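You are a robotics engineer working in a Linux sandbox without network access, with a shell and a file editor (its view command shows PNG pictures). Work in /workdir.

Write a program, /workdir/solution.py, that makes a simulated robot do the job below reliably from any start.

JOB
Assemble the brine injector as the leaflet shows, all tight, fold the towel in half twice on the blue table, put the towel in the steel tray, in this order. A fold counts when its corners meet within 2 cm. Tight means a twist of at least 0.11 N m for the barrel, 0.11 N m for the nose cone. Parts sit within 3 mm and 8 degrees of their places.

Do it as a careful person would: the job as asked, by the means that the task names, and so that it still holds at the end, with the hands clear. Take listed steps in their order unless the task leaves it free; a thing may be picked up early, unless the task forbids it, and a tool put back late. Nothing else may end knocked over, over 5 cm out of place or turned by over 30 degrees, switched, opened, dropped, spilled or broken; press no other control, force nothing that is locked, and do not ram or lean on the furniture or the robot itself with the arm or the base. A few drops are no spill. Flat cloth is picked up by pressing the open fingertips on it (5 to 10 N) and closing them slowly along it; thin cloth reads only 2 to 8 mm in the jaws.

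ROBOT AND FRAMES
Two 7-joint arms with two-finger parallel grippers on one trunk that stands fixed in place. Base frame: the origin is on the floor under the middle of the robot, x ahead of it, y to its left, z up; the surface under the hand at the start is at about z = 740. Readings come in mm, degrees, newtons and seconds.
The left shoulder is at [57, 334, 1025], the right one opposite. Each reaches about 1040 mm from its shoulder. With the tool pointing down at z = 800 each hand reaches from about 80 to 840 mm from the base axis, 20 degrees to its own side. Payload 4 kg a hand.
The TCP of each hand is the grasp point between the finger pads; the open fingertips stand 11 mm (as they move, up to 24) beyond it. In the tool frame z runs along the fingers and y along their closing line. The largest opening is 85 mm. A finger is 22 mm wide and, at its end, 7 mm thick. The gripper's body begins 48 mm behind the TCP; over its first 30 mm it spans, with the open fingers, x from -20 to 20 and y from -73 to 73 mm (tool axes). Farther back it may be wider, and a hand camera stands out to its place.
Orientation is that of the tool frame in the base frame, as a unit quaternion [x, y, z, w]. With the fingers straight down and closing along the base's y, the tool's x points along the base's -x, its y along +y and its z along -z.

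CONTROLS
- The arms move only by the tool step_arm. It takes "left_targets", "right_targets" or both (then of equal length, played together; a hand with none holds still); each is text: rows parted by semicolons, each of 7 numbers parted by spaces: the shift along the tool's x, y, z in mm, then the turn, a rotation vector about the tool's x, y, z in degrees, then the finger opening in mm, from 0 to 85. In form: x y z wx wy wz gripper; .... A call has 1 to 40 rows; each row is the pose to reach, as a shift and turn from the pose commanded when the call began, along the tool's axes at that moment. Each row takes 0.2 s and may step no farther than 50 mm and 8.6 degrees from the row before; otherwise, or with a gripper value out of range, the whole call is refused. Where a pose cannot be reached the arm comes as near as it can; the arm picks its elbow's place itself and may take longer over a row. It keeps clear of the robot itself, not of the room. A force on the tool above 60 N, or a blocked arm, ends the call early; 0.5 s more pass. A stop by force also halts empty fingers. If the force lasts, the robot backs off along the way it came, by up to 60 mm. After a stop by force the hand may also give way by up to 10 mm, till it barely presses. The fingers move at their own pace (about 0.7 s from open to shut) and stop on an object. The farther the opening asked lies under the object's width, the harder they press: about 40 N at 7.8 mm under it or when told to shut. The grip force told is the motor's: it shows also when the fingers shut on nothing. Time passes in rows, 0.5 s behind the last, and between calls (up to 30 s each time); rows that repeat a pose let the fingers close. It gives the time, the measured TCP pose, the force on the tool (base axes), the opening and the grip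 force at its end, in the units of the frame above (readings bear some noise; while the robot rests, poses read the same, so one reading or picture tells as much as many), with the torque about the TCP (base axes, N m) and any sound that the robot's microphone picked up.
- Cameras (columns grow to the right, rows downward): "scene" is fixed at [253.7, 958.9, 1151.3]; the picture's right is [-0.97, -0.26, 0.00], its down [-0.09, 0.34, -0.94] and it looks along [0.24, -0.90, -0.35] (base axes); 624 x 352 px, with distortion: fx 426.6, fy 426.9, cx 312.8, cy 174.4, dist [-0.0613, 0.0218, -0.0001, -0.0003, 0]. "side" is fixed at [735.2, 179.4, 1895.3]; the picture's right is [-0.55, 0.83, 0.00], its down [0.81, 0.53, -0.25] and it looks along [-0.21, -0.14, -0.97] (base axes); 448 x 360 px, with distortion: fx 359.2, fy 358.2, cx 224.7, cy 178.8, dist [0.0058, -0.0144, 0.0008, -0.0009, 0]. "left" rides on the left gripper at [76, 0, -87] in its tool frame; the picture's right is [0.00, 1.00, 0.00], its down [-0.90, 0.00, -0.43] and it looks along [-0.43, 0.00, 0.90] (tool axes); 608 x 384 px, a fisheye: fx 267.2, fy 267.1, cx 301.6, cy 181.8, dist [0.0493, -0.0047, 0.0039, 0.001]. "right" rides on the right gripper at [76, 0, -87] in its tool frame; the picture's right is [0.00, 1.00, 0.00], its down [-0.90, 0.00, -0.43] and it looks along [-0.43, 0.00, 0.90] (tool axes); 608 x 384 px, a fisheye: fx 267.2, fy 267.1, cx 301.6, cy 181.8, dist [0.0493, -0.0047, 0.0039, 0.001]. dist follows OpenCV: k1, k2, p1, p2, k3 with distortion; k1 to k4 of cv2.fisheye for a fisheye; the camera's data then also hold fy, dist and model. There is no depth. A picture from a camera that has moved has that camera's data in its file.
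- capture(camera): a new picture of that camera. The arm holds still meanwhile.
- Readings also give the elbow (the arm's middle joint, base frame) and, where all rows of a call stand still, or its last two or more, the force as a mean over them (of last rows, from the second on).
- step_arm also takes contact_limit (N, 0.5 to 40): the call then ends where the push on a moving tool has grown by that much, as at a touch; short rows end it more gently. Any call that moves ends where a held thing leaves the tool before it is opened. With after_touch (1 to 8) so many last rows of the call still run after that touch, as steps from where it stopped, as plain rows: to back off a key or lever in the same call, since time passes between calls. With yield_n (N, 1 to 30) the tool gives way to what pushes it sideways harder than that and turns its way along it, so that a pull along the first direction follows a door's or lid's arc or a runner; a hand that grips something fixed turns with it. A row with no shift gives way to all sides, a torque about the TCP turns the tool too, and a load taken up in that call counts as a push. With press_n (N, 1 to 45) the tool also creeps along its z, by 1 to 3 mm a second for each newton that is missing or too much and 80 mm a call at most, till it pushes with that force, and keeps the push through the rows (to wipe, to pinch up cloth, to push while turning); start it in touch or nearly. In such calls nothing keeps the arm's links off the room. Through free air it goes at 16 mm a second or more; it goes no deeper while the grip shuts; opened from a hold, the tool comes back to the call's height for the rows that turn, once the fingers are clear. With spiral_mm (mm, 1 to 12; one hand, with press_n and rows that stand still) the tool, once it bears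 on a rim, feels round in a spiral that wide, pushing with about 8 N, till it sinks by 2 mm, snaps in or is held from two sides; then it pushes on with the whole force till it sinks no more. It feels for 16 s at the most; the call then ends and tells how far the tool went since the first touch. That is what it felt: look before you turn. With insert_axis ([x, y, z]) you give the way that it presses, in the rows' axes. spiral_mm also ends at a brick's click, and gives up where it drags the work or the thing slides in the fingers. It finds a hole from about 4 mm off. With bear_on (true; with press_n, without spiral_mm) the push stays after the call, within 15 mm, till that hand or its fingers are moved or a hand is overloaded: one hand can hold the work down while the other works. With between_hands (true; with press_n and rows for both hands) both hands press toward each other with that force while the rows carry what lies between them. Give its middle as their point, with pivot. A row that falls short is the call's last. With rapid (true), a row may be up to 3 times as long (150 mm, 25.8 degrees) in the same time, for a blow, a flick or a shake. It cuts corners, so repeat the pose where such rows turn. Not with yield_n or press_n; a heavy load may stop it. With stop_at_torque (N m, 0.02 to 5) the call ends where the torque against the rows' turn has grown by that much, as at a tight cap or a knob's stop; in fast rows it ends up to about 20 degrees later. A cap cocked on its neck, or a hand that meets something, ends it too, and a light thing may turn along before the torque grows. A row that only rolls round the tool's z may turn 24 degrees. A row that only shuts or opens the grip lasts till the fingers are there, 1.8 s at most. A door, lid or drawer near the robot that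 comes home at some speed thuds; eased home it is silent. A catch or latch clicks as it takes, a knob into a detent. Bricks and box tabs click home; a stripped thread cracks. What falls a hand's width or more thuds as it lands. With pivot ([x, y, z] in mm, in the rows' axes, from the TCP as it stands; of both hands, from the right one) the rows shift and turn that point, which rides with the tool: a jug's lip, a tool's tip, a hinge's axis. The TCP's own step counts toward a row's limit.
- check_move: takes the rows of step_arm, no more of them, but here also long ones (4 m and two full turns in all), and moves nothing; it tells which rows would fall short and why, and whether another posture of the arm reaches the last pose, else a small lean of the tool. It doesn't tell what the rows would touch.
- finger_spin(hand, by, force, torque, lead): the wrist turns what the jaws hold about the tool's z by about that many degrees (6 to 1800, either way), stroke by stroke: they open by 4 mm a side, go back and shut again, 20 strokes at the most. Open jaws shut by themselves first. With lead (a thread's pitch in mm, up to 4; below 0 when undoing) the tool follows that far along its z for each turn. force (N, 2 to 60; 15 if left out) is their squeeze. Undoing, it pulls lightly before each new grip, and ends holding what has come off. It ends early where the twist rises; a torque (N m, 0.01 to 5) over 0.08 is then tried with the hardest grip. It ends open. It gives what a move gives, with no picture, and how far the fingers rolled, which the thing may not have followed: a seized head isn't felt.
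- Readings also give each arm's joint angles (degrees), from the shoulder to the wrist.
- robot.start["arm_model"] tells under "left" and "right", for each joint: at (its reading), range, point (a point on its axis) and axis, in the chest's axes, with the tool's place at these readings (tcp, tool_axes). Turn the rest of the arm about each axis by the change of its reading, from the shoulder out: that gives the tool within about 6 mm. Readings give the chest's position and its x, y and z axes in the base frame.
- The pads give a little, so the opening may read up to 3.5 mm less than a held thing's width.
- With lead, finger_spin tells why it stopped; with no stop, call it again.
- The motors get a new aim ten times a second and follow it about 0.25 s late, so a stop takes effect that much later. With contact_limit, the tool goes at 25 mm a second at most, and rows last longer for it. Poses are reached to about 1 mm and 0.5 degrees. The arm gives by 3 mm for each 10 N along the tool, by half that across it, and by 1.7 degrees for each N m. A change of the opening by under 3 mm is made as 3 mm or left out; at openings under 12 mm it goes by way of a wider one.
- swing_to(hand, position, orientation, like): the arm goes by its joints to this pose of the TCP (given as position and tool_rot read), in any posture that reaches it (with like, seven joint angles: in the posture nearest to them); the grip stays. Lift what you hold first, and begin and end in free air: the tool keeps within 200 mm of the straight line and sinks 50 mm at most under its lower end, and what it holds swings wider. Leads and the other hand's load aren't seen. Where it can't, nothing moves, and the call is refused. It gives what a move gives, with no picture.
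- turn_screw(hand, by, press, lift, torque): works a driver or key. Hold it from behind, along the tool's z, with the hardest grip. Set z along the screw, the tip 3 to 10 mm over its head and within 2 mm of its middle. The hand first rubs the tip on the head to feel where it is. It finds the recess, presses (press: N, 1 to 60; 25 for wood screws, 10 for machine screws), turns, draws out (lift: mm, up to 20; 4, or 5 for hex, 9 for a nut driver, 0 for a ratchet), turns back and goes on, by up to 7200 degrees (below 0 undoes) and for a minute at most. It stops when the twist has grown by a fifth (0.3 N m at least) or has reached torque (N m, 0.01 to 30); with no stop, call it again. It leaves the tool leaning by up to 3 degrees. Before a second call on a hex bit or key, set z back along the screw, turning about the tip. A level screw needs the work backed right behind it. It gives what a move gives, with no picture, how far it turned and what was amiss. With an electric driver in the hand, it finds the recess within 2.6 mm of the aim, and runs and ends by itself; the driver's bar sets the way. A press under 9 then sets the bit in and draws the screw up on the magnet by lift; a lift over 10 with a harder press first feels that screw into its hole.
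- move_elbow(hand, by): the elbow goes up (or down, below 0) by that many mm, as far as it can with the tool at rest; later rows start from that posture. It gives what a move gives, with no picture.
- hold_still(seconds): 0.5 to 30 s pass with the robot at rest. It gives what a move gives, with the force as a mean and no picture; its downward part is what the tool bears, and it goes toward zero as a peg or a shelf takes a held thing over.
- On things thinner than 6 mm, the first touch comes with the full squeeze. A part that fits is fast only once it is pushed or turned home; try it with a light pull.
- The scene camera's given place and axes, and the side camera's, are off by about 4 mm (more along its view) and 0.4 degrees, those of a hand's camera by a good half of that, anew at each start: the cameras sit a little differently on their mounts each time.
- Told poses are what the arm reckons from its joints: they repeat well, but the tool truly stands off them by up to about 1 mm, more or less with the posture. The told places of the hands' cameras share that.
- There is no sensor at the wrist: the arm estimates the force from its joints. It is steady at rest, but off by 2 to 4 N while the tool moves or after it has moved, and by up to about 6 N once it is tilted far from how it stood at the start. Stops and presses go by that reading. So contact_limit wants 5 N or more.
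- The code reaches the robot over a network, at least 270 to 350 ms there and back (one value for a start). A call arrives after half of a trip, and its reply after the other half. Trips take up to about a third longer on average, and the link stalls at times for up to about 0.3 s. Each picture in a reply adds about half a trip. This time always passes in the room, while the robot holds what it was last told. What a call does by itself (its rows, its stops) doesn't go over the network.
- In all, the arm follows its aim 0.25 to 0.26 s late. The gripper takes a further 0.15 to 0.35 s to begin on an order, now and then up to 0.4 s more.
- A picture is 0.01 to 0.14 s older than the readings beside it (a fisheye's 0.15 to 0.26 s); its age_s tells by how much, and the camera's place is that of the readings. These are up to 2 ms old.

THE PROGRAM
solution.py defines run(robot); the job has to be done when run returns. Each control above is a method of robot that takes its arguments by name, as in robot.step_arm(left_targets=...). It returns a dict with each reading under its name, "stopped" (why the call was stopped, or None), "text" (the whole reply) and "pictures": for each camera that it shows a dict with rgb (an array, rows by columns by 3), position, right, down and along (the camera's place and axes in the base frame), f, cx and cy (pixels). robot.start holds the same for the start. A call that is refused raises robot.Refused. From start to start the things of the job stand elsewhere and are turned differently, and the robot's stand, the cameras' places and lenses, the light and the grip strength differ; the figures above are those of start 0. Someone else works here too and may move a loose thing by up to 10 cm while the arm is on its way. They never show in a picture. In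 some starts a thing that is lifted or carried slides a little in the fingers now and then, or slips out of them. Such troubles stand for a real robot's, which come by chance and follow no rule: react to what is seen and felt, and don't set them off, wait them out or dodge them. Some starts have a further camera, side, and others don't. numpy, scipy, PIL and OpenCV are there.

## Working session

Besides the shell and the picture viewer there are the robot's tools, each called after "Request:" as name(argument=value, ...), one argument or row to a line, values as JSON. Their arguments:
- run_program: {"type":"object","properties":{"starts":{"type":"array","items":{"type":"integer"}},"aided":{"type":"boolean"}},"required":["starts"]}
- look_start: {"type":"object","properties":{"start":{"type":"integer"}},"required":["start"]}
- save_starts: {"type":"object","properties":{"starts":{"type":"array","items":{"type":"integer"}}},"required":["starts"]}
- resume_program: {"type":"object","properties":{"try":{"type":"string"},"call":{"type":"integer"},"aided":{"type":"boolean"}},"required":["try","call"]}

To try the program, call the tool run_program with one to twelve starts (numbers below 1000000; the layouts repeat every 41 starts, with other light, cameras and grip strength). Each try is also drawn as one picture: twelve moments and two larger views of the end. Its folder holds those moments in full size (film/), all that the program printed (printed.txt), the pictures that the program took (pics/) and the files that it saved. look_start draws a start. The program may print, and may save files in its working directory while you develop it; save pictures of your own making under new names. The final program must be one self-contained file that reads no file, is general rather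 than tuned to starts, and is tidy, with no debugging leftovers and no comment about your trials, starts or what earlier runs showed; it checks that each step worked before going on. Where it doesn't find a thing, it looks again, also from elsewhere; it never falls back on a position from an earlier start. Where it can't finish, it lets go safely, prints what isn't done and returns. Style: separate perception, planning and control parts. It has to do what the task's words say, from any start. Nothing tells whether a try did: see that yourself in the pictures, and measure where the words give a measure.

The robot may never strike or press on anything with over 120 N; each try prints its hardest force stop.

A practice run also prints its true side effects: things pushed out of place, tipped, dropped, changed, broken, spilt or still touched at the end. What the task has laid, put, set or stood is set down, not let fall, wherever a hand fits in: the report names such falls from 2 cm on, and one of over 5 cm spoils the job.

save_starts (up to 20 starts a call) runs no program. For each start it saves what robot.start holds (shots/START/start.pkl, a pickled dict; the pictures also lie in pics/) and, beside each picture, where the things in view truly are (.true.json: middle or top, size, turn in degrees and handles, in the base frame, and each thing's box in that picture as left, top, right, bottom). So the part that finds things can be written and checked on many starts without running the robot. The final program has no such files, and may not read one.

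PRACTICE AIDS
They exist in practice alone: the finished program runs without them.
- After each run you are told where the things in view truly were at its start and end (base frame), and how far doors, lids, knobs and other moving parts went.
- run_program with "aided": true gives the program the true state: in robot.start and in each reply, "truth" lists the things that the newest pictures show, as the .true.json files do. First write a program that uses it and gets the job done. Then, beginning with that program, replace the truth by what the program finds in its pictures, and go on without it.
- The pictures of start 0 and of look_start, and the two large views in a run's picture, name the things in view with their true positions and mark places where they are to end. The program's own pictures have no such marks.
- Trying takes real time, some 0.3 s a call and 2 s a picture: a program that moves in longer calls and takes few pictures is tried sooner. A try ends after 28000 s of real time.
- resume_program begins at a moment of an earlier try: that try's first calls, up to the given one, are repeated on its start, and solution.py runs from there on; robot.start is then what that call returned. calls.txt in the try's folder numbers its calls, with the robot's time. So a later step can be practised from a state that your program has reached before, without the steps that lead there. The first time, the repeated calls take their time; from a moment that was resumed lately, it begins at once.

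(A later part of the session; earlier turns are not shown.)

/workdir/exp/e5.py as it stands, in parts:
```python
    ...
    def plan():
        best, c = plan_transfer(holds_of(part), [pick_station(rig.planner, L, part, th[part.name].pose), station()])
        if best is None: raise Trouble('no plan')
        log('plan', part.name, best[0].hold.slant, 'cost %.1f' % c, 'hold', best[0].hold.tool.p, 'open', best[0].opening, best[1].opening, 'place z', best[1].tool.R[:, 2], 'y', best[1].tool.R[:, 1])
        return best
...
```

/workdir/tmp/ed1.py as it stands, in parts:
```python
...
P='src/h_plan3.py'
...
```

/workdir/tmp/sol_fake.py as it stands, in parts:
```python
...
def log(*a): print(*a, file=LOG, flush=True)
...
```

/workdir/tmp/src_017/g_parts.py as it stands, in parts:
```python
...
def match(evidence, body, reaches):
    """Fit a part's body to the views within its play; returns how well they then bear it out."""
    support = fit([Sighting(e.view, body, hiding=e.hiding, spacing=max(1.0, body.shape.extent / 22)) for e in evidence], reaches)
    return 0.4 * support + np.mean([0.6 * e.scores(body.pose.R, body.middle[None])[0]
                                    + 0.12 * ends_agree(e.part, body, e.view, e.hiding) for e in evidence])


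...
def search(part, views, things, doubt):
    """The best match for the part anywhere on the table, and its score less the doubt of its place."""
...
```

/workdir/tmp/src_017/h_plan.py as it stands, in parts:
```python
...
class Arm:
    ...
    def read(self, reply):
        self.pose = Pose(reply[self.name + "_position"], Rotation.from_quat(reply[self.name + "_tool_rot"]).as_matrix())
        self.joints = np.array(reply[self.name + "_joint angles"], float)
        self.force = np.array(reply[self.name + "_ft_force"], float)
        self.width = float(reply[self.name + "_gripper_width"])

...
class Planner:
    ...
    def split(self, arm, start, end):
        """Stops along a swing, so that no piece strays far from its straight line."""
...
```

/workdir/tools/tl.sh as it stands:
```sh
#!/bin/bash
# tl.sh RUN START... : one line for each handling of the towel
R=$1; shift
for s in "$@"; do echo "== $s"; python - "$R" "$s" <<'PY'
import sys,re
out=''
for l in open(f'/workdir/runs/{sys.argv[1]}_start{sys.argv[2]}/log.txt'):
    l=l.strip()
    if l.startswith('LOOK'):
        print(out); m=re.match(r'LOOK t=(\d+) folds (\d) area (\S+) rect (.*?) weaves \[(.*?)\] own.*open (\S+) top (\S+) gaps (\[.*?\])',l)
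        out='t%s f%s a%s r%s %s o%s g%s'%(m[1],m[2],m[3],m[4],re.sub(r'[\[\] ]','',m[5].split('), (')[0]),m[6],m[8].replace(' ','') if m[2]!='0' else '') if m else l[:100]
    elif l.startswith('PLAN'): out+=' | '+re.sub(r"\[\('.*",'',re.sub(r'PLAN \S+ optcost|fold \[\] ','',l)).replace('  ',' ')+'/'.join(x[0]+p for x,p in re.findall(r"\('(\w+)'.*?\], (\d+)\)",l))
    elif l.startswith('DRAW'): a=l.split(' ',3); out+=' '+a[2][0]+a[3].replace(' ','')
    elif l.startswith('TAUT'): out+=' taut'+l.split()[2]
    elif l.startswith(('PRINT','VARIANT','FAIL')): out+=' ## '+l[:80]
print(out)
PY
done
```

```bash
cd /workdir; tools/tl.sh 017 7 38 18 63 48 79 12 5 | cut -c1-260
```

```text
== 7

t32 f0 a0.33 r206 179 0  o0.31 g |  41.1 span -176 drop 305 lean 30 - front 55 way 0 r0/l14 T[3.3,11.1] T[3.3,11.1] taut297 T[3.3,10.4] T[3.3,10.4]
t87 f0 a0.42 r129 245 0 (11,6,3,0.2,0.1,0.1,0.1) o0.42 g |  24.4 span -173 drop 305 lean 30 - front 43 way 0 r0/l14 T[1.9,10.4] T[1.9,10.4] taut212 T[1.9,10.0] T[1.9,10.0]
t152 f0 a0.97 r349 296 0 (50,8,7,0.8,0.5,0.7,1.0) o0.94 g |  0.3 span 251 drop 308 lean 0 - front -9 way 0 r0/l0 T[2.2,3.0] T[2.2,3.0] T[2.2,3.0]
t199 f0 a0.96 r330 299 0 (49,7,7,0.1,0.0,0.9,0.9) o0.91 g |  -24.4 fold [290. 175.] span 255 drop 159 lean 30 - front -180 way 180 l0/r0 T[2.2,2.2] T[2.2,2.2] T[2.2,2.2]
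t232 f1 a0.54 r183 303 12 (21,3,7,0.0,1.0,0.4,0.4) o0.51 g[5,10,291,294,295,298] ## PRINT fold 1  seen True true 5 in 0.00 |  0.5 fold [175. 145.] span 139 drop 110 lean 30 - front 91 way 90 l0/r14 T[4.1,5.5] T[4.1,5.5] T[4.4,5.5]
t279 f2 a0.30 r172 188 47 (10,3,4,0.0,0.5,0.0,0.3) o0.28 g[9,14,16,24,25,29] ## PRINT fold 2  seen False true 27 in 0.00 |  1.1 span 0 drop 84 lean 0 CARRY front 91 way 155 r0 T[5.2] T[5.2] T[5.2] T[5.2]
t321 f2 a0.21 r135 180 18 (6,3,2,0.0,0.0,0.0,0.0) o0.24 g[9,9,15,22,28,31] ## PRINT fold 2 stowed seen True true 29 in 1.00 ## PRINT stowed at 321, gap 29
t323 f0 a0.20 r134 177 0 (6,3,2,0.0,0.0,0.0,0.0) o0.24 g |  36.9 span -136 drop 305 lean 0 - front 88 way 0 r14/l14 F[2.2,0.0]
t395 f0 a0.22 r153 179 0 (9,3,4,0.0,0.0,0.0,0.0) o0.26 g |  60.6 span 0 drop 390 lean 30 - front 2 way 90 r14 T[1.1] F[0.0]
t445 f0 a0.19 r126 201 0 (2,2,1,0.1,0.0,0.0,0.1 o0.22 g |  62.3 span 0 drop 390 lean 0 - front -83 way 90 r14
t456 f0 a0.19 r126 198 0 (2,2,1,0.1,0.0,0.0,0.1) o0.22 g |  64.1 span 0 drop 390 lean 0 - front -82 way 90 r14 T[4.4] T[4.1] T[4.1] ## PRINT time up
== 38

t26 f0 a0.34 r212 179 0 (2,1,2,0.2,0.0,0.1,0.0) o0.32 g |  29.9 span -176 drop 305 lean 0 - front 50 way 0 r0/l14 F[2.0,0.0]
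t60 f0 a0.41 r225 206 0 (2,1,2,0.4,0.0,0.0,0.0 o0.38 g |  33.3 span -200 drop 305 lean 0 - front 45 way 0 r0/l14 T[7.2,2.4] T[6.8,2.4] taut309 T[6.8,2.4] T[6.8,2.4]
t107 f0 a0.40 r161 245 0 (3,2,2,0.4,0.0,0.3,0.0 o0.37 g |  26.8 span -202 drop 305 lean 0 - front 37 way 0 r0/l14 T[3.2,2.4] T[3.2,2.4] taut259 T[3.2,2.4] T[3.2,2.4]
t150 f0 a0.48 r192 249 0 (11,4,5,0.8,0.0,0.6,0.0) o0.45 g |  23.4 span 176 drop 321 lean 30 - front -71 way 30 r14/l0 T[2.4,2.0] T[2.4,2.0] T[2.0,2.0]
t195 f0 a0.92 r329 287 0 (46,7,7,0.8,0.0,0.6,0.9) o0.87 g |  2.6 span 248 drop 308 lean 0 - front 30 way 0 r0/l14 T[2.4,2.4] T[2.4,2.4] T[2.4,2.4]
t237 f0 a0.97 r330 300 0 (50,8,7,1.0,0.2,0.9,0.9) o0.92 g |  -21.1 fold [290. 175.] span 255 drop 159 lean 30 - front -179 way 180 l0/r0 T[2.4,2.4] T[2.4,2.4] T[2.4,2.4]
t274 f1 a0.54 r182 304 10 (21,3,7,0.0,1.0,0.4,0.4) o0.5 g[3,6,292,293,297,298] ## PRINT fold 1  seen True true 6 in 0.00 |  0.0 fold [175. 145.] span 139 drop 110 lean 0 - front -90 way -90 l14/r0 T[7.6,4.0] T[7.6,4.0] T[7.6,4.4]
t319 f2 a0.27 r153 185 13 (8,3,3,0.0,0.2,0.3,0.2) o0.26 g[9,11,11,12,14,17] ## PRINT fold 2  seen True true 17 in 0.00 |  1.8 span 0 drop 65 lean 0 CARRY front -93 way -161 r0 T[8.8] T[5.2] T[5.2] T[5.2]
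t360 f2 a0.18 r121 180 51 (3,3,1,0.0,0.0,0.0,0.0) o0.2 g[4,5,6,12,12,16] ## PRINT fold 2 stowed seen True true 16 in 1.00 ## PRINT stowed at 360, gap 16
t363 f0 a0.17 r119 178 0 (3,3,1,0.0,0.0,0.0,0.0) o0.2 g |  57.9 span 0 drop 390 lean 30 - front 1 way -90 r0 T[2.4] T[2.4] T[2.4]
t409 f0 a0.66 r328 283 0 (25,7,7,0.0,0.6,0.2,0.6) o0.62 g |  28.6 span -372 drop 305 lean 0 - front 4 way 0 r0/l14 T[2.8,2.4] T[2.8,2.4] taut309 T[2.8,2.4] T[2.8,2.4]
t457 f0 a0.50 r171 237 0 (11,5,3,0.5,0.0,0.2,0.0) o0.47 g |  19.5 span -108 drop 305 lean 30 - front -9 way 0 r14/l14 T[2.4,2.4] T[2.4,2.4] taut320 T[2.4,2.4] T[2.4,2.0] ## PRINT time up
== 18

t26 f0 a0.26 r158 158 0  o0.24 g |  36.8 span -162 drop 305 lean 30 - front 55 way 0 r0/l14 T[5.2,1.9] T[5.2,1.9] taut308 T[5.2,1.9] T[5.2,1.9]
t81 f0 a0.46 r159 207 0 (16,5,5,0.4,0.1,0.3,0.0) o0.44 g |  27.1 span -212 drop 305 lean 0 - front 52 way 0 r0/l0 T[4.4,2.2] T[4.4,2.2] taut233 T[4.4,2.2] T[4.8,2.2]
t143 f0 a0.84 r306 294 0 (42,8,7,1.0,0.3,1.0,0.6) o0.84 g |  -1.1 span 250 drop 308 lean 0 - front 19 way 0 r0/l0 T[2.2,2.2] T[2.2,2.2] T[2.2,2.2]
t182 f0 a0.96 r330 298 0 (49,7,7,1.0,0.0,0.9,0.9) o0.91 g |  -25.0 fold [290. 175.] span 254 drop 159 lean 0 - front -180 way 180 l14/r0 T[2.2,2.2] T[2.2,2.2] T[2.2,2.2]
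t219 f1 a0.54 r183 303 12 (21,3,7,0.0,1.0,0.4,0.4) o0.5 g[3,10,293,294,297,298] ## PRINT fold 1  seen True true 10 in 0.00 |  0.5 fold [175. 145.] span 139 drop 110 lean 30 - front 90 way 90 r0/l14 T[4.4,4.1] T[4.4,4.1] T[4.4,4.1]
t264 f2 a0.30 r165 186 33 (11,3,4,0.0,0.6,0.0,0.4) o0.28 g[12,13,20,22,27,29] ## PRINT fold 2  seen False true 28 in 0.00 |  1.6 span 0 drop 77 lean 0 CARRY front 91 way -171 r0 T[9.6] T[8.5] T[4.8] T[4.8]
t308 f2 a0.26 r157 186 24 (9,3,3,0.0,0.0,0.0,0.0) o0.26 g[10,23,29,43,55,58] ## PRINT fold 2 stowed seen True true 58 in 1.00 ## PRINT stowed at 308, gap 58
t310 f0 a0.25 r153 182 0 (9,3,3,0.0,0.0,0.0,0.0) o0.26 g |  58.5 span 0 drop 390 lean 30 - front 40 way -90 r0 T[2.2] T[2.2] T[2.2]
t374 f0 a0.29 r198 169 0 (7,3,3,0.0,0.2,0.3,0.0) o0.28 g |  41.9 span -166 drop 305 lean 30 - front -13 way 0 r14/l0 T[2.2,3.0] T[2.2,3.0] taut150 T[2.2,3.0] T[2.2,3.0]
t423 f0 a0.29 r128 164 0 (2,1,2,0.0,0.1,0.2,0.1) o0.3 g |  31.2 span -169 drop 305 lean 30 - front -60 way 0 r14/l0 T[3.3,3.0] T[3.3,3.0] taut245 T[3.3,3.0] T[3.3,2.2]
t474 f0 a0.72 r233 321 0 (32,8,5,0.5,0.2,1.0,0.3) o0.71 g |  11.7 span 305 drop 247 lean 30 SPREAD front -175 way 180 l0/r0 T[2.2,3.0] T[2.2,3.0] T[2.2,3.0] ## PRINT time up
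== 63

t29 f0 a0.31 r208 176 0 (1,1,1,0.1,0.0,0.0,0.0) o0.29 g |  24.2 span -187 drop 305 lean 0 - front 78 way 0 r0/l14 T[2.3,2.3] T[2.3,2.3] taut309 T[2.3,2.3] T[2.3,2.3]
t78 f0 a0.44 r112 94 0 (14,4,5,0.8,0.0,0.2,0.0) o0.42 g |  14.0 span 179 drop 321 lean 0 - front 52 way 0 r0/l14 T[2.3,2.3] T[2.3,2.3] T[2.3,2.3]
t121 f0 a0.78 r300 269 0 (32,6,7,1.0,0.0,0.5,0.8) o0.77 g |  1.6 span 248 drop 308 lean 0 - front 7 way 0 r0/l14 T[2.3,2.3] T[2.3,2.3] T[2.3,2.3]
t159 f0 a0.95 r328 296 0 (49,7,7,0.1,0.0,0.9,0.9) o0.91 g |  -24.3 fold [290. 175.] span 254 drop 159 lean 30 - front -180 way 180 l0/r0 T[2.3,2.3] T[2.3,2.3] T[2.3,2.3]
t197 f1 a0.55 r184 306 32 (21,3,7,0.2,0.2,0.4,0.1) o0.53 g[25,38,273,294,298,318] ## PRINT fold 1  seen False true 38 in 0.00 |  21.8 span 251 drop 272 lean 30 - front 177 way 180 l26/r0 T[1.9,6.5] T[1.9,6.1] T[1.9,4.9]
t242 f0 a0.54 r203 282 0 (9,2,5,0.0,0.8,0.0,0.3 o0.52 g |  26.5 span 178 drop 321 lean 0 - front 0 way 0 r0/l14 T[4.2,9.5] T[4.2,9.5] T[4.2,9.5]
t288 f0 a0.48 r232 253 0 (8,2,6,0.0,0.3,0.0,0.2 o0.45 g |  35.4 span 212 drop 313 lean 0 - front 9 way 0 r0/l14 T[4.6,1.9] T[4.6,1.9] T[4.6,1.9]
t329 f0 a0.55 r212 290 0 (24,5,7,1.0,0.4,0.6,0.2) o0.52 g |  10.6 span 248 drop 308 lean 0 - front 21 way 0 r0/l14 T[2.3,2.3] T[2.3,2.3] T[2.3,2.3]
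t383 f0 a0.95 r328 297 0 (49,8,7,0.2,0.2,0.9,0.9) o0.91 g |  -21.7 fold [290. 175.] span 255 drop 159 lean 30 - front 180 way 180 l0/r0 F[2.3,0.0]
t412 f0 a0.92 r315 299 0 (50,8,7,1.0,0.2,1.0,0.9) o0.87 g |  -18.5 fold [290. 175.] span 256 drop 159 lean 30 - front 179 way 180 l0/r0 T[2.3,2.3] T[2.3,2.3] T[2.3,2.3]
t449 f1 a0.53 r181 301 10 (21,3,7,0.0,1.0,0.4,0.4) o0.51 g[5,6,289,294,295,300] ## PRINT fold 1  seen True true 6 in 0.00 |  1.0 fold [175. 145.] span 139 drop 110 lean 30 - front -90 way -90 l14/r0 T[4.2,4.9] T[4.2,4.9] T[4.6,5.3]
t487 f2 a0.29 r165 183 33 (11,3,4,0.0,0.6,0.4,0.0) o0.27 g[4,12,15,20,30,31] ## PRINT fold 2  seen False true 29 in 0.00 |  4.5 span 0 drop 77 lean 0 CARRY front -89 way -105 r0 ## PRINT time up
== 48

t27 f0 a0.33 r204 176 0  o0.31 g |  40.7 span -175 drop 305 lean 30 - front 54 way 0 r0/l14 T[1.9,10.3] T[1.7,10.3] taut292 T[1.7,8.9] T[1.9,9.1]
t82 f0 a0.43 r277 147 0 (14,6,4,0.2,0.1,0.7,0.1) o0.44 g |  24.7 span 220 drop 321 lean 0 - front -51 way 0 r0/l0 T[2.4,3.6] T[2.4,3.6] T[2.4,3.6]
t129 f0 a0.69 r264 262 0 (16,4,5,0.8,0.0,0.4,0.0 o0.65 g |  18.4 span 177 drop 321 lean 30 - front 87 way 0 r0/l14 T[2.4,2.4] T[2.4,2.4] T[2.4,2.4]
t173 f0 a0.89 r323 284 0 (43,8,7,1.0,0.1,0.4,0.9) o0.84 g |  5.0 span 248 drop 308 lean 0 - front -3 way 0 r0/l0 T[2.4,2.4] T[2.4,2.4] T[2.4,2.4]
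t213 f0 a0.96 r329 299 0 (49,7,7,0.0,0.0,0.9,0.9) o0.91 g |  -24.4 fold [290. 175.] span 255 drop 159 lean 30 - front 180 way 180 l0/r0 T[2.4,2.4] T[2.4,2.4] T[2.4,2.4]
t245 f1 a0.54 r181 303 10 (21,3,7,0.0,1.0,0.4,0.4) o0.5 g[3,3,294,294,297,297] ## PRINT fold 1  seen True true 3 in 0.00 |  0.5 fold [175. 145.] span 139 drop 110 lean 30 - front 89 way 90 l0/r14 T[4.8,3.6] T[4.8,3.6] T[4.8,3.6]
t298 f2 a0.27 r153 184 7 (9,3,3,0.0,0.5,0.4,0.4) o0.26 g[4,5,5,8,11,12] ## PRINT fold 2  seen True true 13 in 0.00 |  1.1 span 0 drop 65 lean 0 CARRY front 88 way 155 r0 T[7.9] T[7.7] T[7.7] T[7.7]
t340 f2 a0.19 r122 179 49 (3,2,2,0.0,0.0,0.0,0.0) o0.21 g[3,3,5,19,21,24] ## PRINT fold 2 stowed seen True true 24 in 1.00 ## PRINT stowed at 340, gap 24
t342 f0 a0.18 r123 177 0 (4,2,3,0.0,0.0,0.0,0.0) o0.21 g |  58.9 span 0 drop 390 lean 0 - front 118 way 90 r14 T[1.9] T[1.9] T[1.9]
t400 f0 a0.26 r150 180 0 (2,1,2,0.0,0.1,0.1,0.0) o0.28 g |  42.5 span -107 drop 305 lean 30 - front 13 way 0 r26/l0 T[1.9,6.5] T[1.9,6.0] taut313 T[1.9,2.4] T[1.9,2.4]
t457 f0 a0.40 r204 237 0 (5,5,1,0.2,0.0,0.2,0.0 o0.37 g |  25.9 span -127 drop 305 lean 30 - front -47 way 0 r14/l0 T[2.4,3.1] T[2.4,3.1] taut137 T[2.4,2.9] T[2.4,2.9]
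t504 f0 a0.37 r192 203 0 (2,2,1,0.0,0.1,0.0,0.0 o0.36 g |  44.4 span -212 drop 305 lean 0 - front -53 way 0 r0/l0 ## PRINT time up
== 79

t28 f0 a0.34 r211 178 0 (2,1,2,0.2,0.0,0.1,0.0) o0.32 g |  29.5 span -176 drop 305 lean 0 - front 51 way 0 r0/l14 T[3.2,2.4] T[3.2,2.4] taut272 T[3.2,2.4] T[3.2,2.4]
t79 f0 a0.45 r214 262 0 (16,6,4,0.4,0.2,0.8,0.1) o0.44 g |  27.3 span -165 drop 305 lean 0 - front 63 way 0 r0/l14 T[2.4,2.0] T[2.4,2.0] taut193 T[2.4,2.0] T[2.4,2.0]
t130 f0 a0.61 r285 214 0 (17,5,4,0.5,0.0,0.7,0.0 o0.58 g |  25.3 span -282 drop 305 lean 0 - front 61 way 0 r0/l14 T[3.6,2.0] T[3.6,2.0] taut309 T[3.6,2.0] T[3.6,2.0]
t182 f0 a0.44 r170 205 0 (16,3,7,0.9,0.1,0.4,0.1) o0.41 g |  8.1 span 248 drop 308 lean 0 - front -37 way 0 r0/l14 T[10.4,2.4] T[6.4,2.4] T[6.4,2.4]
t226 f0 a0.93 r325 296 0 (45,7,7,1.0,0.3,0.9,0.8) o0.9 g |  -8.3 fold [290. 175.] span 252 drop 159 lean 30 - front 178 way 180 l0/r0 T[2.4,2.4] T[2.4,2.4] T[2.4,2.4]
t265 f1 a0.53 r181 300 6 (21,3,7,0.0,0.9,0.4,0.4) o0.5 g[3,23,291,294,294,297] ## PRINT fold 1  seen True true 11 in 0.00 |  0.0 fold [175. 145.] span 139 drop 110 lean 0 - front -90 way -90 l14/r0 T[3.6,5.6] T[3.6,5.6] T[3.6,6.0]
t313 f2 a0.28 r159 186 19 (9,3,3,0.0,0.5,0.0,0.4) o0.26 g[8,10,13,14,15,18] ## PRINT fold 2  seen True true 17 in 0.00 |  1.2 span 0 drop 71 lean 0 CARRY front -89 way -161 r0 T[5.6] T[5.6] T[5.6] T[5.6]
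t354 f2 a0.22 r136 183 27 (9,3,3,0.0,0.0,0.0,0.0) o0.25 g[2,9,9,11,14,17] ## PRINT fold 2 stowed seen True true 15 in 1.00 ## PRINT stowed at 354, gap 15
t357 f0 a0.22 r136 181 0 (9,3,3,0.0,0.0,0.0,0.0) o0.25 g |  58.0 span 0 drop 390 lean 30 - front -1 way -90 r0 T[2.4] T[2.4] T[2.4]
t398 f0 a0.52 r361 157 0 (17,6,6,0.4,0.0,0.2,0.1) o0.49 g |  33.8 span -343 drop 305 lean 0 - front -7 way 0 r0/l14 T[2.4,2.4] T[2.4,2.4] taut309 T[2.4,2.4] T[2.4,2.4]
t440 f0 a0.52 r207 219 0 (17,6,5,0.8,0.0,0.2,0.1 o0.49 g |  14.0 span 176 drop 321 lean 0 - front 50 way 0 r0/l14 T[8.4,2.4] T[3.2,2.4] T[3.2,2.4]
t481 f0 a0.77 r329 234 0 (29,8,4,0.6,0.2,0.9,0.0) o0.73 g |  15.5 span 268 drop 252 lean 30 - front -89 way 180 l14/r14 ## PRINT time up
== 12

t28 f0 a0.27 r199 162 0  o0.25 g |  37.1 span -142 drop 305 lean 30 - front 81 way 0 r26/l14 T[2.9,2.9] T[2.4,2.9] taut294 T[2.4,2.9] T[2.4,2.9]
t99 f0 a0.48 r247 171 0 (22,6,6,0.5,0.2,0.8,0.1) o0.51 g |  19.5 span 227 drop 264 lean 30 - front -45 way 0 r0/l0 F[2.4,0.0]
t141 f0 a0.53 r188 244 0 (27,6,6,0.8,0.2,0.8,0.1) o0.54 g |  15.6 span 176 drop 321 lean 30 - front 42 way 0 r14/l0 T[2.4,2.4] T[1.9,2.4] T[1.9,2.4]
t184 f0 a0.89 r319 287 0 (44,7,7,1.0,0.3,0.7,0.8) o0.85 g |  -14.9 fold [290. 175.] span 247 drop 159 lean 0 - front -177 way 180 l0/r14 T[2.4,1.9] T[2.4,1.9] T[2.4,2.4]
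t224 f1 a0.52 r183 300 11 (21,3,7,0.0,1.0,0.4,0.2) o0.49 g[9,13,287,291,295,299] ## PRINT fold 1  seen True true 14 in 0.00 |  0.5 fold [175. 145.] span 139 drop 110 lean 30 - front 90 way 90 r14/l0 T[7.7,4.5] T[7.2,4.5] T[7.2,4.8]
t270 f2 a0.26 r152 185 14 (10,4,3,0.2,0.4,0.2,0.2) o0.25 g[12,13,17,22,25,35] ## PRINT fold 2  seen True true 35 in 0.00 |  1.4 span 0 drop 64 lean 0 CARRY front 87 way 2 r0 T[5.6] T[5.1] T[5.1] T[5.6]
t315 f2 a0.21 r132 181 29 (4,3,2,0.0,0.0,0.0,0.0 o0.21 g[8,10,11,13,13,15] ## PRINT fold 2 stowed seen True true 15 in 1.00 ## PRINT stowed at 315, gap 15
t317 f0 a0.20 r132 178 0 (4,3,2,0.0,0.0,0.0,0.0) o0.21 g |  55.8 span 0 drop 390 lean 30 - front 153 way -90 r14 T[2.9] T[2.9] T[2.9]
t358 f0 a0.37 r251 182 0 (14,5,4,0.6,0.0,0.7,0.3) o0.35 g |  29.6 span -225 drop 305 lean 30 - front 170 way 180 l26/r26 T[2.9,3.2] T[2.9,2.9] taut245 T[2.9,2.9] T[2.9,2.9]
t432 f0 a0.47 r282 178 0 (4,2,3,0.1,0.0,0.0,0.0 o0.45 g |  32.3 span -264 drop 305 lean 30 - front -135 way 180 l26/r26 T[3.2,1.6] T[3.2,1.6] taut296 T[3.2,1.6] T[3.2,1.6]
t498 f0 a0.60 r234 264 0 (18,5,5,0.0,0.6,0.0,0.4) o0.57 g |  39.4 span -111 drop 305 lean 30 - front 9 way 0 r0/l14 ## PRINT time up
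== 5

t28 f0 a0.32 r199 179 0 (1,1,1,0.2,0.0,0.0,0.2 o0.3 g |  38.4 span -157 drop 305 lean 30 - front 67 way 0 r0/l14 T[2.1,2.3] T[2.1,2.3] taut308 T[1.6,2.3] T[1.6,2.3]
t81 f0 a0.44 r261 195 0 (18,6,4,0.4,0.2,0.8,0.0) o0.45 g |  24.8 span 223 drop 321 lean 30 - front -51 way 0 r0/l14 T[2.1,2.1] T[2.3,2.1] T[2.1,2.1]
t125 f0 a0.75 r263 311 0 (29,7,5,0.8,0.2,0.6,0.0) o0.75 g |  21.8 span 176 drop 321 lean 30 - front 89 way 0 r14/l0 T[2.1,2.3] T[2.1,2.3] T[2.1,2.3]
t172 f0 a0.80 r318 265 0 (33,6,6,0.8,0.0,0.0,0.4) o0.78 g |  17.9 span 176 drop 321 lean 0 - front -2 way 0 r0/l0 T[2.3,2.1] T[2.3,2.1] T[2.3,2.1]
t211 f0 a0.80 r323 266 0 (30,7,5,0.5,0.1,0.6,0.0) o0.8 g |  49.9 span -146 drop 305 lean 30 - front -47 way 0 r0/l14 T[2.1,2.1] T[2.1,2.1] taut154 T[2.1,2.1] T[2.1,2.1]
t259 f0 a0.60 r294 257 0 (21,6,6,0.3,0.0,0.0,0.3) o0.62 g |  36.9 span 212 drop 242 lean 30 - front -45 way 0 r0/l0 T[2.9,2.1] T[2.9,2.1] T[2.9,2.1]
t299 f0 a0.61 r249 270 0 (27,6,6,0.6,0.0,0.5,0.0) o0.61 g |  25.9 span 139 drop 333 lean 30 - front 2 way 0 r14/l0 T[1.6,2.1] T[1.6,2.1] T[1.6,2.1]
t336 f0 a0.79 r321 264 0 (34,8,6,0.6,0.2,0.0,0.4) o0.79 g |  29.3 span 139 drop 333 lean 30 - front -5 way 0 r14/l0 T[2.3,2.3] T[2.3,2.3] T[2.3,2.3]
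t380 f0 a0.82 r325 267 0 (34,8,5,0.8,0.2,0.9,0.0) o0.81 g |  24.7 span 176 drop 321 lean 30 - front 7 way 0 r0/l0 T[2.1,2.3] T[2.1,2.3] T[2.1,2.3]
t416 f0 a0.81 r322 268 0 (37,7,6,0.6,0.2,0.0,0.6) o0.82 g |  38.2 span -121 drop 305 lean 30 - front 1 way 0 r14/l14 T[1.6,2.3] T[1.6,2.3] taut123 T[1.6,2.3] T[1.6,2.3]
t457 f0 a0.58 r296 194 0 (20,5,4,0.6,0.0,0.6,0.0) o0.55 g |  26.6 span 140 drop 333 lean 55 - front 3 way 0 r14/l14 T[2.9,2.1] T[2.9,2.3] T[2.9,2.1]
t503 f0 a0.60 r308 203 0 (13,7,3,0.4,0.0,0.6,0.0 o0.57 g |  29.1 span 254 drop 276 lean 30 - front -89 way 0 r0/l0 ## PRINT time up
```

```bash
cd /workdir; cat tmp/tv5.py; cat tmp/fc.py; cat tmp/fm.py
```

```text
import sys; sys.path.insert(0,'tools')
from common import *
import re,ast
ims=[]; size=int(os.environ.get('S',390)); cols=int(os.environ.get('C',4)); half=int(os.environ.get('H',215))
for a in sys.argv[1:]:
    run,s,n=a.split(':'); looks=[]; last=None
    for l in open('/workdir/runs/%03d_start%s/log.txt'%(int(run),s)):
        m=re.search(r'(v\d+_\w+_inspect\d.pkl)',l)
        if m: last=m[1]
        if l.startswith('LOOK'): looks.append([last,[],'',re.search(r't=\d+',l)[0]])
        if l.startswith('PLAN'): looks[-1][1]=ast.literal_eval(l.split('nips ')[1].strip()); looks[-1][2]=re.search(r'way \S+',l)[0]
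        if l.startswith('DRAW 2'): looks[-1][2]+=l.strip()[6:]
    for f,nips,txt,tt in (looks if n=='*' else [looks[int(i)] for i in n.split(',')]):
        v=loadv('/workdir/runs/%03d_start%s/'%(int(run),s)+f); t=v.truth['towel']; c=np.array(t['centre']); k=size/(2*half)
        im=np.ascontiguousarray(gam(rectify(v,vec(c[0]+half,c[1]+half,742),-Y,-X,2*half,2*half,k),0.9)[:size,:size,::-1])
        q=lambda p:(int((c[1]+half-p[1])*k),int((c[0]+half-p[0])*k))
        for i,p in enumerate(t['own_corners']):
            pp=v.on_level(v.project(np.array(p,float)),742); cv2.circle(im,q(pp),4,(0,0,0),1); cv2.putText(im,'%s%d'%('ABCD'[i],p[2]-740),(q(pp)[0]+5,q(pp)[1]-4),0,0.45,(0,0,0))
        for p,col in zip(nips,((0,160,0),(255,0,0))): cv2.circle(im,q(p),int(21*k),col,2); cv2.circle(im,q(p),2,col,-1)
        ims.append(label(label(im,'%s:%s %s'%(run,s,tt)),txt,size-5))
sheet(ims,cols)
# cache fold views (outline + way + truth) for calibrating the fold measure
import sys; sys.path.insert(0,'tools')
from common import *
import re,ast
for a in sys.argv[1:]:
    run,s=map(int,a.split(':')); out=[]; plan=None; last=None; ok=False
    for l in open('runs/%03d_start%d/log.txt'%(run,s)):
        m=re.search(r'(v\d+_\w+_inspect\d.pkl)',l)
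        if m: last=m[1]
        if l.startswith('PLAN'):
            m=re.search(r'fold \[(.*?)\] span (\S+) drop (\S+).*? front (\S+) way (\S+) ',l); plan=([float(x) for x in m[1].split()],float(m[5]))
        if l.startswith('DRAW 5'): ok='True' in l
        if l.startswith('LOOK'):
            if plan and plan[0] and ok:
                v=loadv('runs/%03d_start%d/'%(run,s)+last); t=v.truth['towel']
                o=Outline(v,things_of(v),vec(*t['centre'][:2],740))
                out.append(dict(name='%d:%d:%s'%(run,s,last[1:4]),file=v.file,sizes=plan[0],way=plan[1],true=np.array(t['own_corners'],float),points=o.points,free=o.free,normals=o.normals,area=o.area,
                    weaves=[(w.points,w.places,w.cells,w.last) for w in o.weaves]))
            plan=None; ok=False
    pickle.dump(out,open('tmp/fc_%d_%d.pkl'%(run,s),'wb'))
import sys; sys.path.insert(0,'tools')
from common import *
D=[d for f in sorted(glob.glob('tmp/fc_%s.pkl'%os.environ.get('G','*'))) for d in pickle.load(open(f,'rb'))]
def mk(d):
    o=Outline.__new__(Outline); o.points,o.free,o.normals,o.area=d['points'],d['free'],d['normals'],d['area']; o.weaves=[]
    for w in d['weaves']:
        x=Weave.__new__(Weave); x.points,x.places,x.cells,x.last=w; o.weaves.append(x)
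    return o
if __name__=='__main__':
  for d in sorted(D,key=lambda d:-d['sizes'][0]):
    o=mk(d); spine,depth=d['sizes']; way=heading(d['way']); pose,deep,wide=o.rectangle(way)
    if spine not in (290,175): continue
    P=(pose.inverse()@o.points)[:,:2]; w=o.weaves[0]; tr=(pose.inverse()@d['true'])
    T=(pose.inverse()@np.array([w.frame(p)[0] for p in lattice(*((-.5,l+.5) for l in w.last))]))[:,:2]
    g=sorted(norm((a-b)[:2]) for a,b in itertools.combinations(d['true'],2))
    U=[];F=[]
    for s in(1,-1):
        c=vec(-deep/2,s*wide/2); dist=np.linalg.norm(P-c,axis=1); near=P[dist<dist.min()+35]
        U.append(vec(near[:,0].min(),s*(s*near[:,1]).max())); t=T[np.linalg.norm(T-c,axis=1).argmin()]
        F.append('dep %3.0f T %3.0f %3.0f'%(deep/2-U[-1][0]-depth,t[0]-U[-1][0],s*(U[-1][1]-t[1])))
    print('%-10s %3.0f gap %3.0f est %3.0f'%(d['name'],spine,g[1] if spine>200 else g[-1],o.fold_gap(way,spine,depth)),'rect %3.0f %3.0f'%(wide-spine,deep-depth),'open %3.0f'%(U[0][1]-U[1][1]-spine),'|',' | '.join(F),w.last.astype(int),len(w.cells),end=' ')
    if spine>200:
        a,b=tr[tr[:,1]>0].mean(0),tr[tr[:,1]<0].mean(0)
        print('skew true %3.0f tips %3.0f  mid true %3.0f tips %3.0f'%(a[0]-b[0],U[0][0]-U[1][0],(a[1]+b[1])/2,(U[0][1]+U[1][1])/2))
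    else: print(' '.join('(%d %d %d)'%(p[0]+deep/2,np.sign(p[1])*(wide/2-abs(p[1])),p[2]) for p in tr[np.argsort(-tr[:,2])]))
```

```bash
cd /workdir; cat > tmp/f2.py <<'E'
import sys,re,ast,numpy as np
np.set_printoptions(precision=0,suppress=True,linewidth=200)
R=sys.argv[1]
for s in sys.argv[2:]:
    L=open(f'runs/{R}_start{s}/log.txt').read().split('\n'); plan=None; prev=None
    for l in L:
        if l.startswith('PLAN'): plan=l; before=prev
        if l.startswith('LOOK'):
            m=re.match(r'LOOK t=(\d+) folds (\d) area (\S+) rect (.*?) weaves.* own (\[\[.*?\]\])',l); c=np.array(ast.literal_eval(m[5]),float); prev=c
            if m[2]=='0': continue
            way=float(re.search(r'way (\S+)',plan)[1]); front=float(re.search(r'front (\S+)',plan)[1]); lean=re.search(r'lean (\S+)',plan)[1]
            nips=np.array(ast.literal_eval(plan.split('nips ')[1]))
            def fr(a,P,o): a=np.radians(a); return np.c_[(P[:,:2]-o)@[np.cos(a),np.sin(a)],(P[:,:2]-o)@[-np.sin(a),np.cos(a)],P[:,2]]
            b=fr(front,before,nips.mean(0)); a=fr(way,c,c[:,:2].mean(0))
            kind='stow' if 'CARRY' in plan else 'fold'+m[2]
            if kind=='fold1' and len(sys.argv)>5: continue
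            print(s,m[1],kind,'lean',lean,'way',way,'rect',m[4],'| before',' '.join('%4d,%4d,%2d '%tuple(x) for x in b),'| after',' '.join('%3d,%3d,%2d '%tuple(x) for x in a))
E
python tmp/f2.py 017 2 22 32 40 7 38 18 63 48 79 12
```

```text
2 248 fold2 lean 0 way 90.0 rect 183 198 100 | before  152,  81, 1   153,  91, 2  -144,  88, 6  -140,  81, 1  | after  34,-63, 1    9, 58, 1   15, 61, 5  -58,-57, 1 
22 458 fold2 lean 30 way -90.0 rect 155 185 25 | before  159,  82, 3   137,  74, 2  -146,  82, 3  -139,  83, 2  | after -20, -7, 1    6,  2, 5    6,  2, 8    8,  2, 6 
22 499 stow lean 0 way -15.0 rect 142 186 11 | before -108,  82, 1   -81,  91, 5   -81,  91, 8   -79,  91, 6  | after -20, -2, 5    3,  4, 9    6, -1,14   10,  0,10 
32 436 fold2 lean 30 way 90.0 rect 161 187 28 | before  147, -87, 2   145, -88, 1  -149, -83, 1  -147, -82, 3  | after  13, -5, 1    4, -2, 2  -16,  5, 1   -1,  3, 5 
32 480 stow lean 0 way -7.0 rect 135 180 27 | before  -88, -97, 1   -97, -95, 2  -117, -87, 1  -102, -89, 5  | after   4, -1, 5    8, -5, 7  -10, -2, 5   -2,  9, 9 
40 315 fold2 lean 30 way 90.0 rect 162 189 27 | before -148, -71,11  -136, -89, 1   156, -79, 3   145, -80, 9  | after  -2, 13,15    0,  1, 8  -12, -5, 1   13,-10, 1 
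40 357 stow lean 0 way -12.0 rect 136 180 23 | before -101, -71,15   -98, -83, 8  -111, -90, 1   -86, -95, 1  | after   8,  6,24    7, -4,13  -15, -8, 5    0,  5, 5 
7 279 fold2 lean 30 way 90.0 rect 172 188 47 | before -146, -86,10  -142, -85, 1   149, -85, 1   151, -89, 3  | after   8,  2,13    5,  5, 4  -18,  1, 1    4, -8, 1 
7 321 stow lean 0 way 155.0 rect 135 180 18 | before  -94, -88,13   -97, -85, 4  -121, -88, 1   -98, -99, 1  | after   9,  0,17    8,  2, 8  -19,  1, 5    1, -4, 5 
38 319 fold2 lean 0 way -90.0 rect 153 185 13 | before -145,  88, 1  -140,  84, 3   151,  86, 3   152,  88, 1  | after  -1,  6, 1    1, -6, 6    7,  3, 1   -8, -2, 1 
38 360 stow lean 0 way -161.0 rect 121 180 51 | before -101,  89, 1   -98,  76, 6   -92,  87, 1  -108,  80, 1  | after   0,  6, 7    0, -9,10   -2,  1, 5    2,  1, 6 
18 264 fold2 lean 30 way 90.0 rect 165 186 33 | before -144, -88, 9  -140, -79, 7   153, -83, 1   152, -86, 2  | after   7, -3,11    9,  9, 9  -18,  2, 1    2, -8, 1 
18 308 stow lean 0 way -171.0 rect 157 186 24 | before  -92, -88,11   -90, -75, 9  -117, -81, 1   -97, -93, 1  | after  15,-12,13   19, -2,12   -7,-11, 5  -27, 26, 5 
63 487 fold2 lean 30 way -90.0 rect 165 183 33 | before  156,  82, 3   151,  84, 5  -143,  86,10  -137,  85, 7  | after -19, -4, 1    1,  1, 1    9,  2,14    9,  0,11 
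48 298 fold2 lean 30 way 90.0 rect 153 184 7 | before  150, -85, 8   149, -82, 6  -147, -87, 1  -144, -87, 3  | after   7, -3, 1    0,  0, 1   -5,  0, 1   -2,  3, 4 
48 340 stow lean 0 way 155.0 rect 122 179 49 | before  -90, -92, 1   -97, -88, 1  -102, -88, 1  -100, -85, 4  | after   1, -7, 5    0, -5, 5    0, -3, 8   -1, 16, 9 
79 313 fold2 lean 0 way -90.0 rect 159 186 19 | before  148,  75,21   151,  86, 1  -146,  85, 3  -143,  84, 5  | after   7,  5, 1   -6,  1, 1   -6, -5, 7    6, -1,10 
79 354 stow lean 0 way -161.0 rect 136 183 27 | before  -97,  93, 1  -111,  89, 1  -111,  83, 7   -98,  87,10  | after  -3,  4, 5   -1,  4, 7   -1, -3,13    6, -5,14 
12 270 fold2 lean 30 way 90.0 rect 152 185 14 | before -149, -72, 6  -141, -76, 5   149, -79, 1   145, -66, 1  | after -13,  7, 7   -3, -1, 6   14,-13, 1    2,  8, 1 
12 315 stow lean 0 way 2.0 rect 132 181 29 | before -103, -72, 7   -92, -80, 6   -74, -92, 1   -87, -70, 1  | after  -8,  3, 9   -1, -4,11    4, -4, 5    4,  6, 6 
```

```bash
cd /workdir; rm -f tmp/a.png; S=300 C=6 H=175 python tmp/tv5.py 17:7:4,5,6 17:18:4,5,6 17:32:7,8,9 17:38:6,7,8 17:48:5,6,7 17:79:5,6,7 17:12:4,5,6 17:40:5,6,7
```

```text
(no output)
```

View /workdir/tmp/a.png

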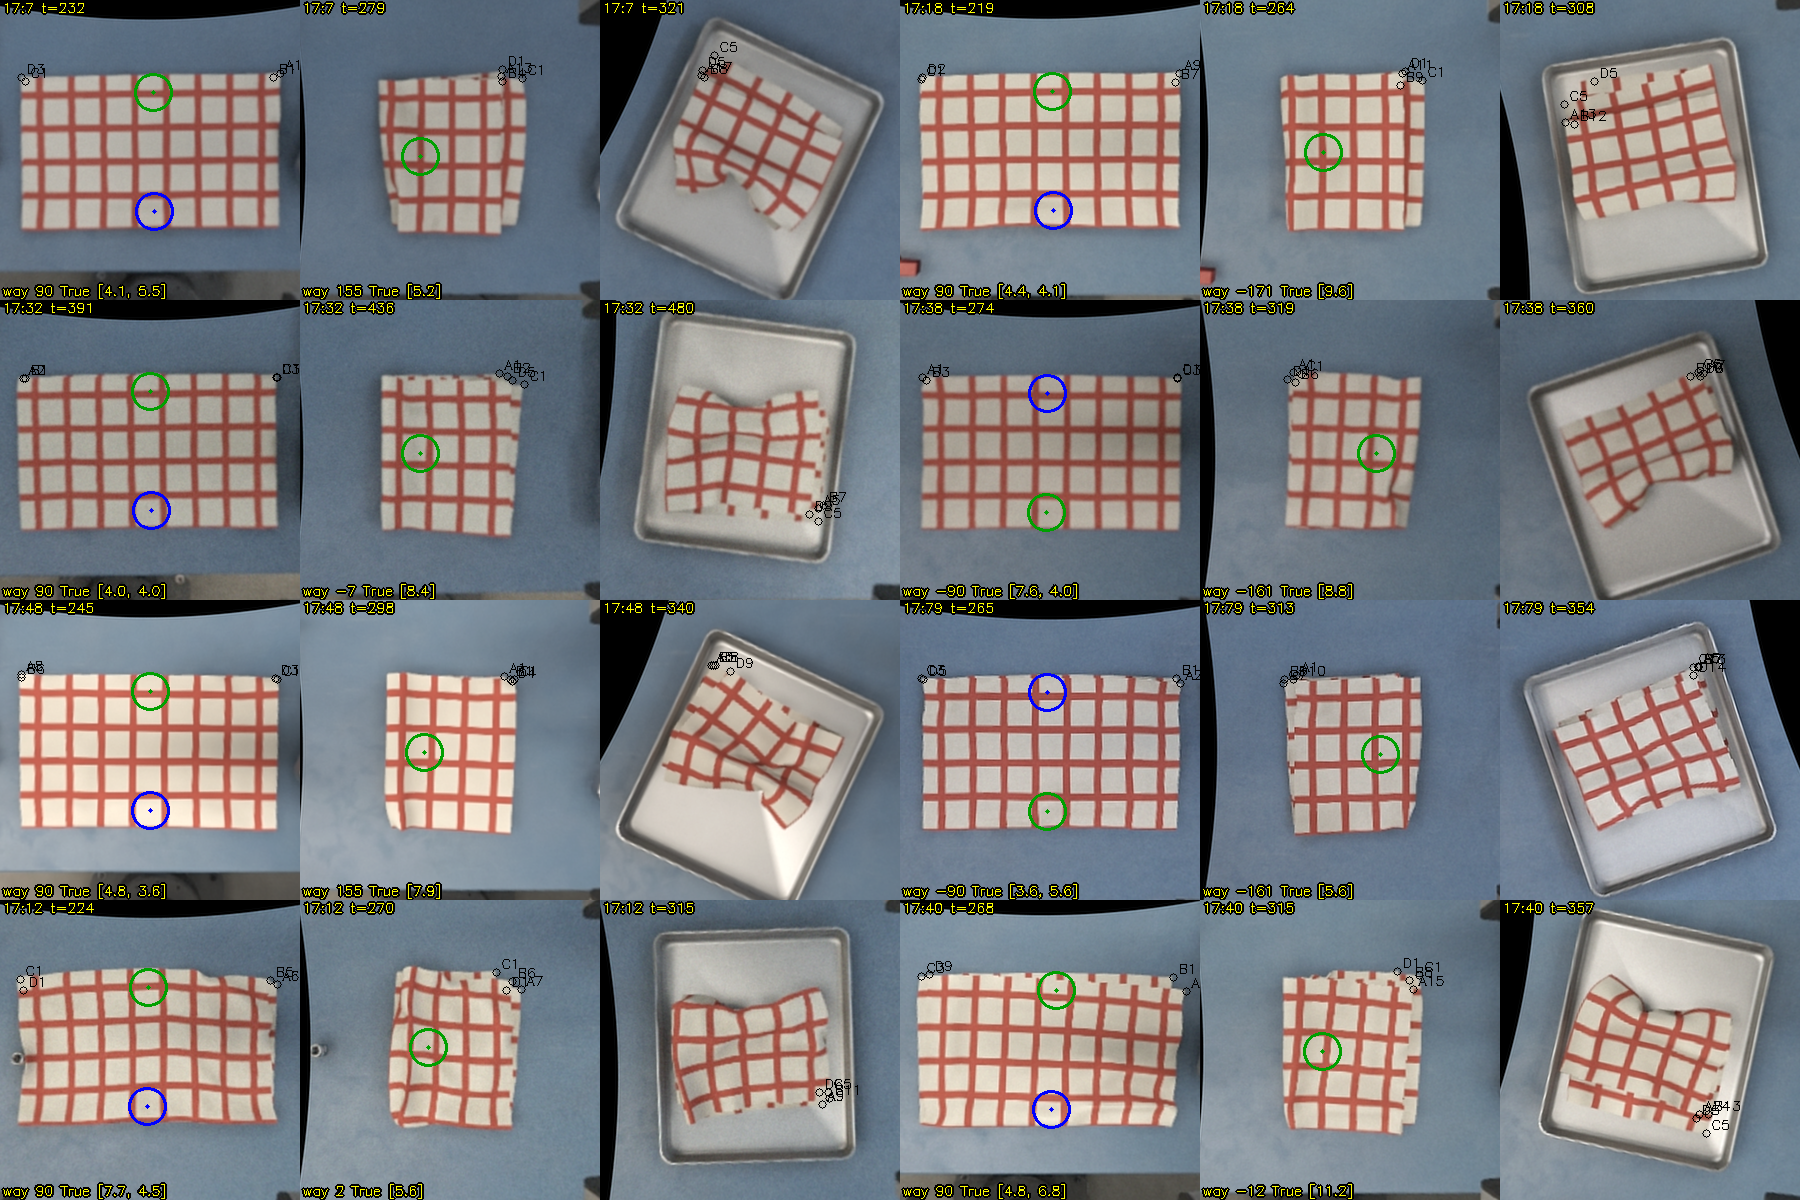

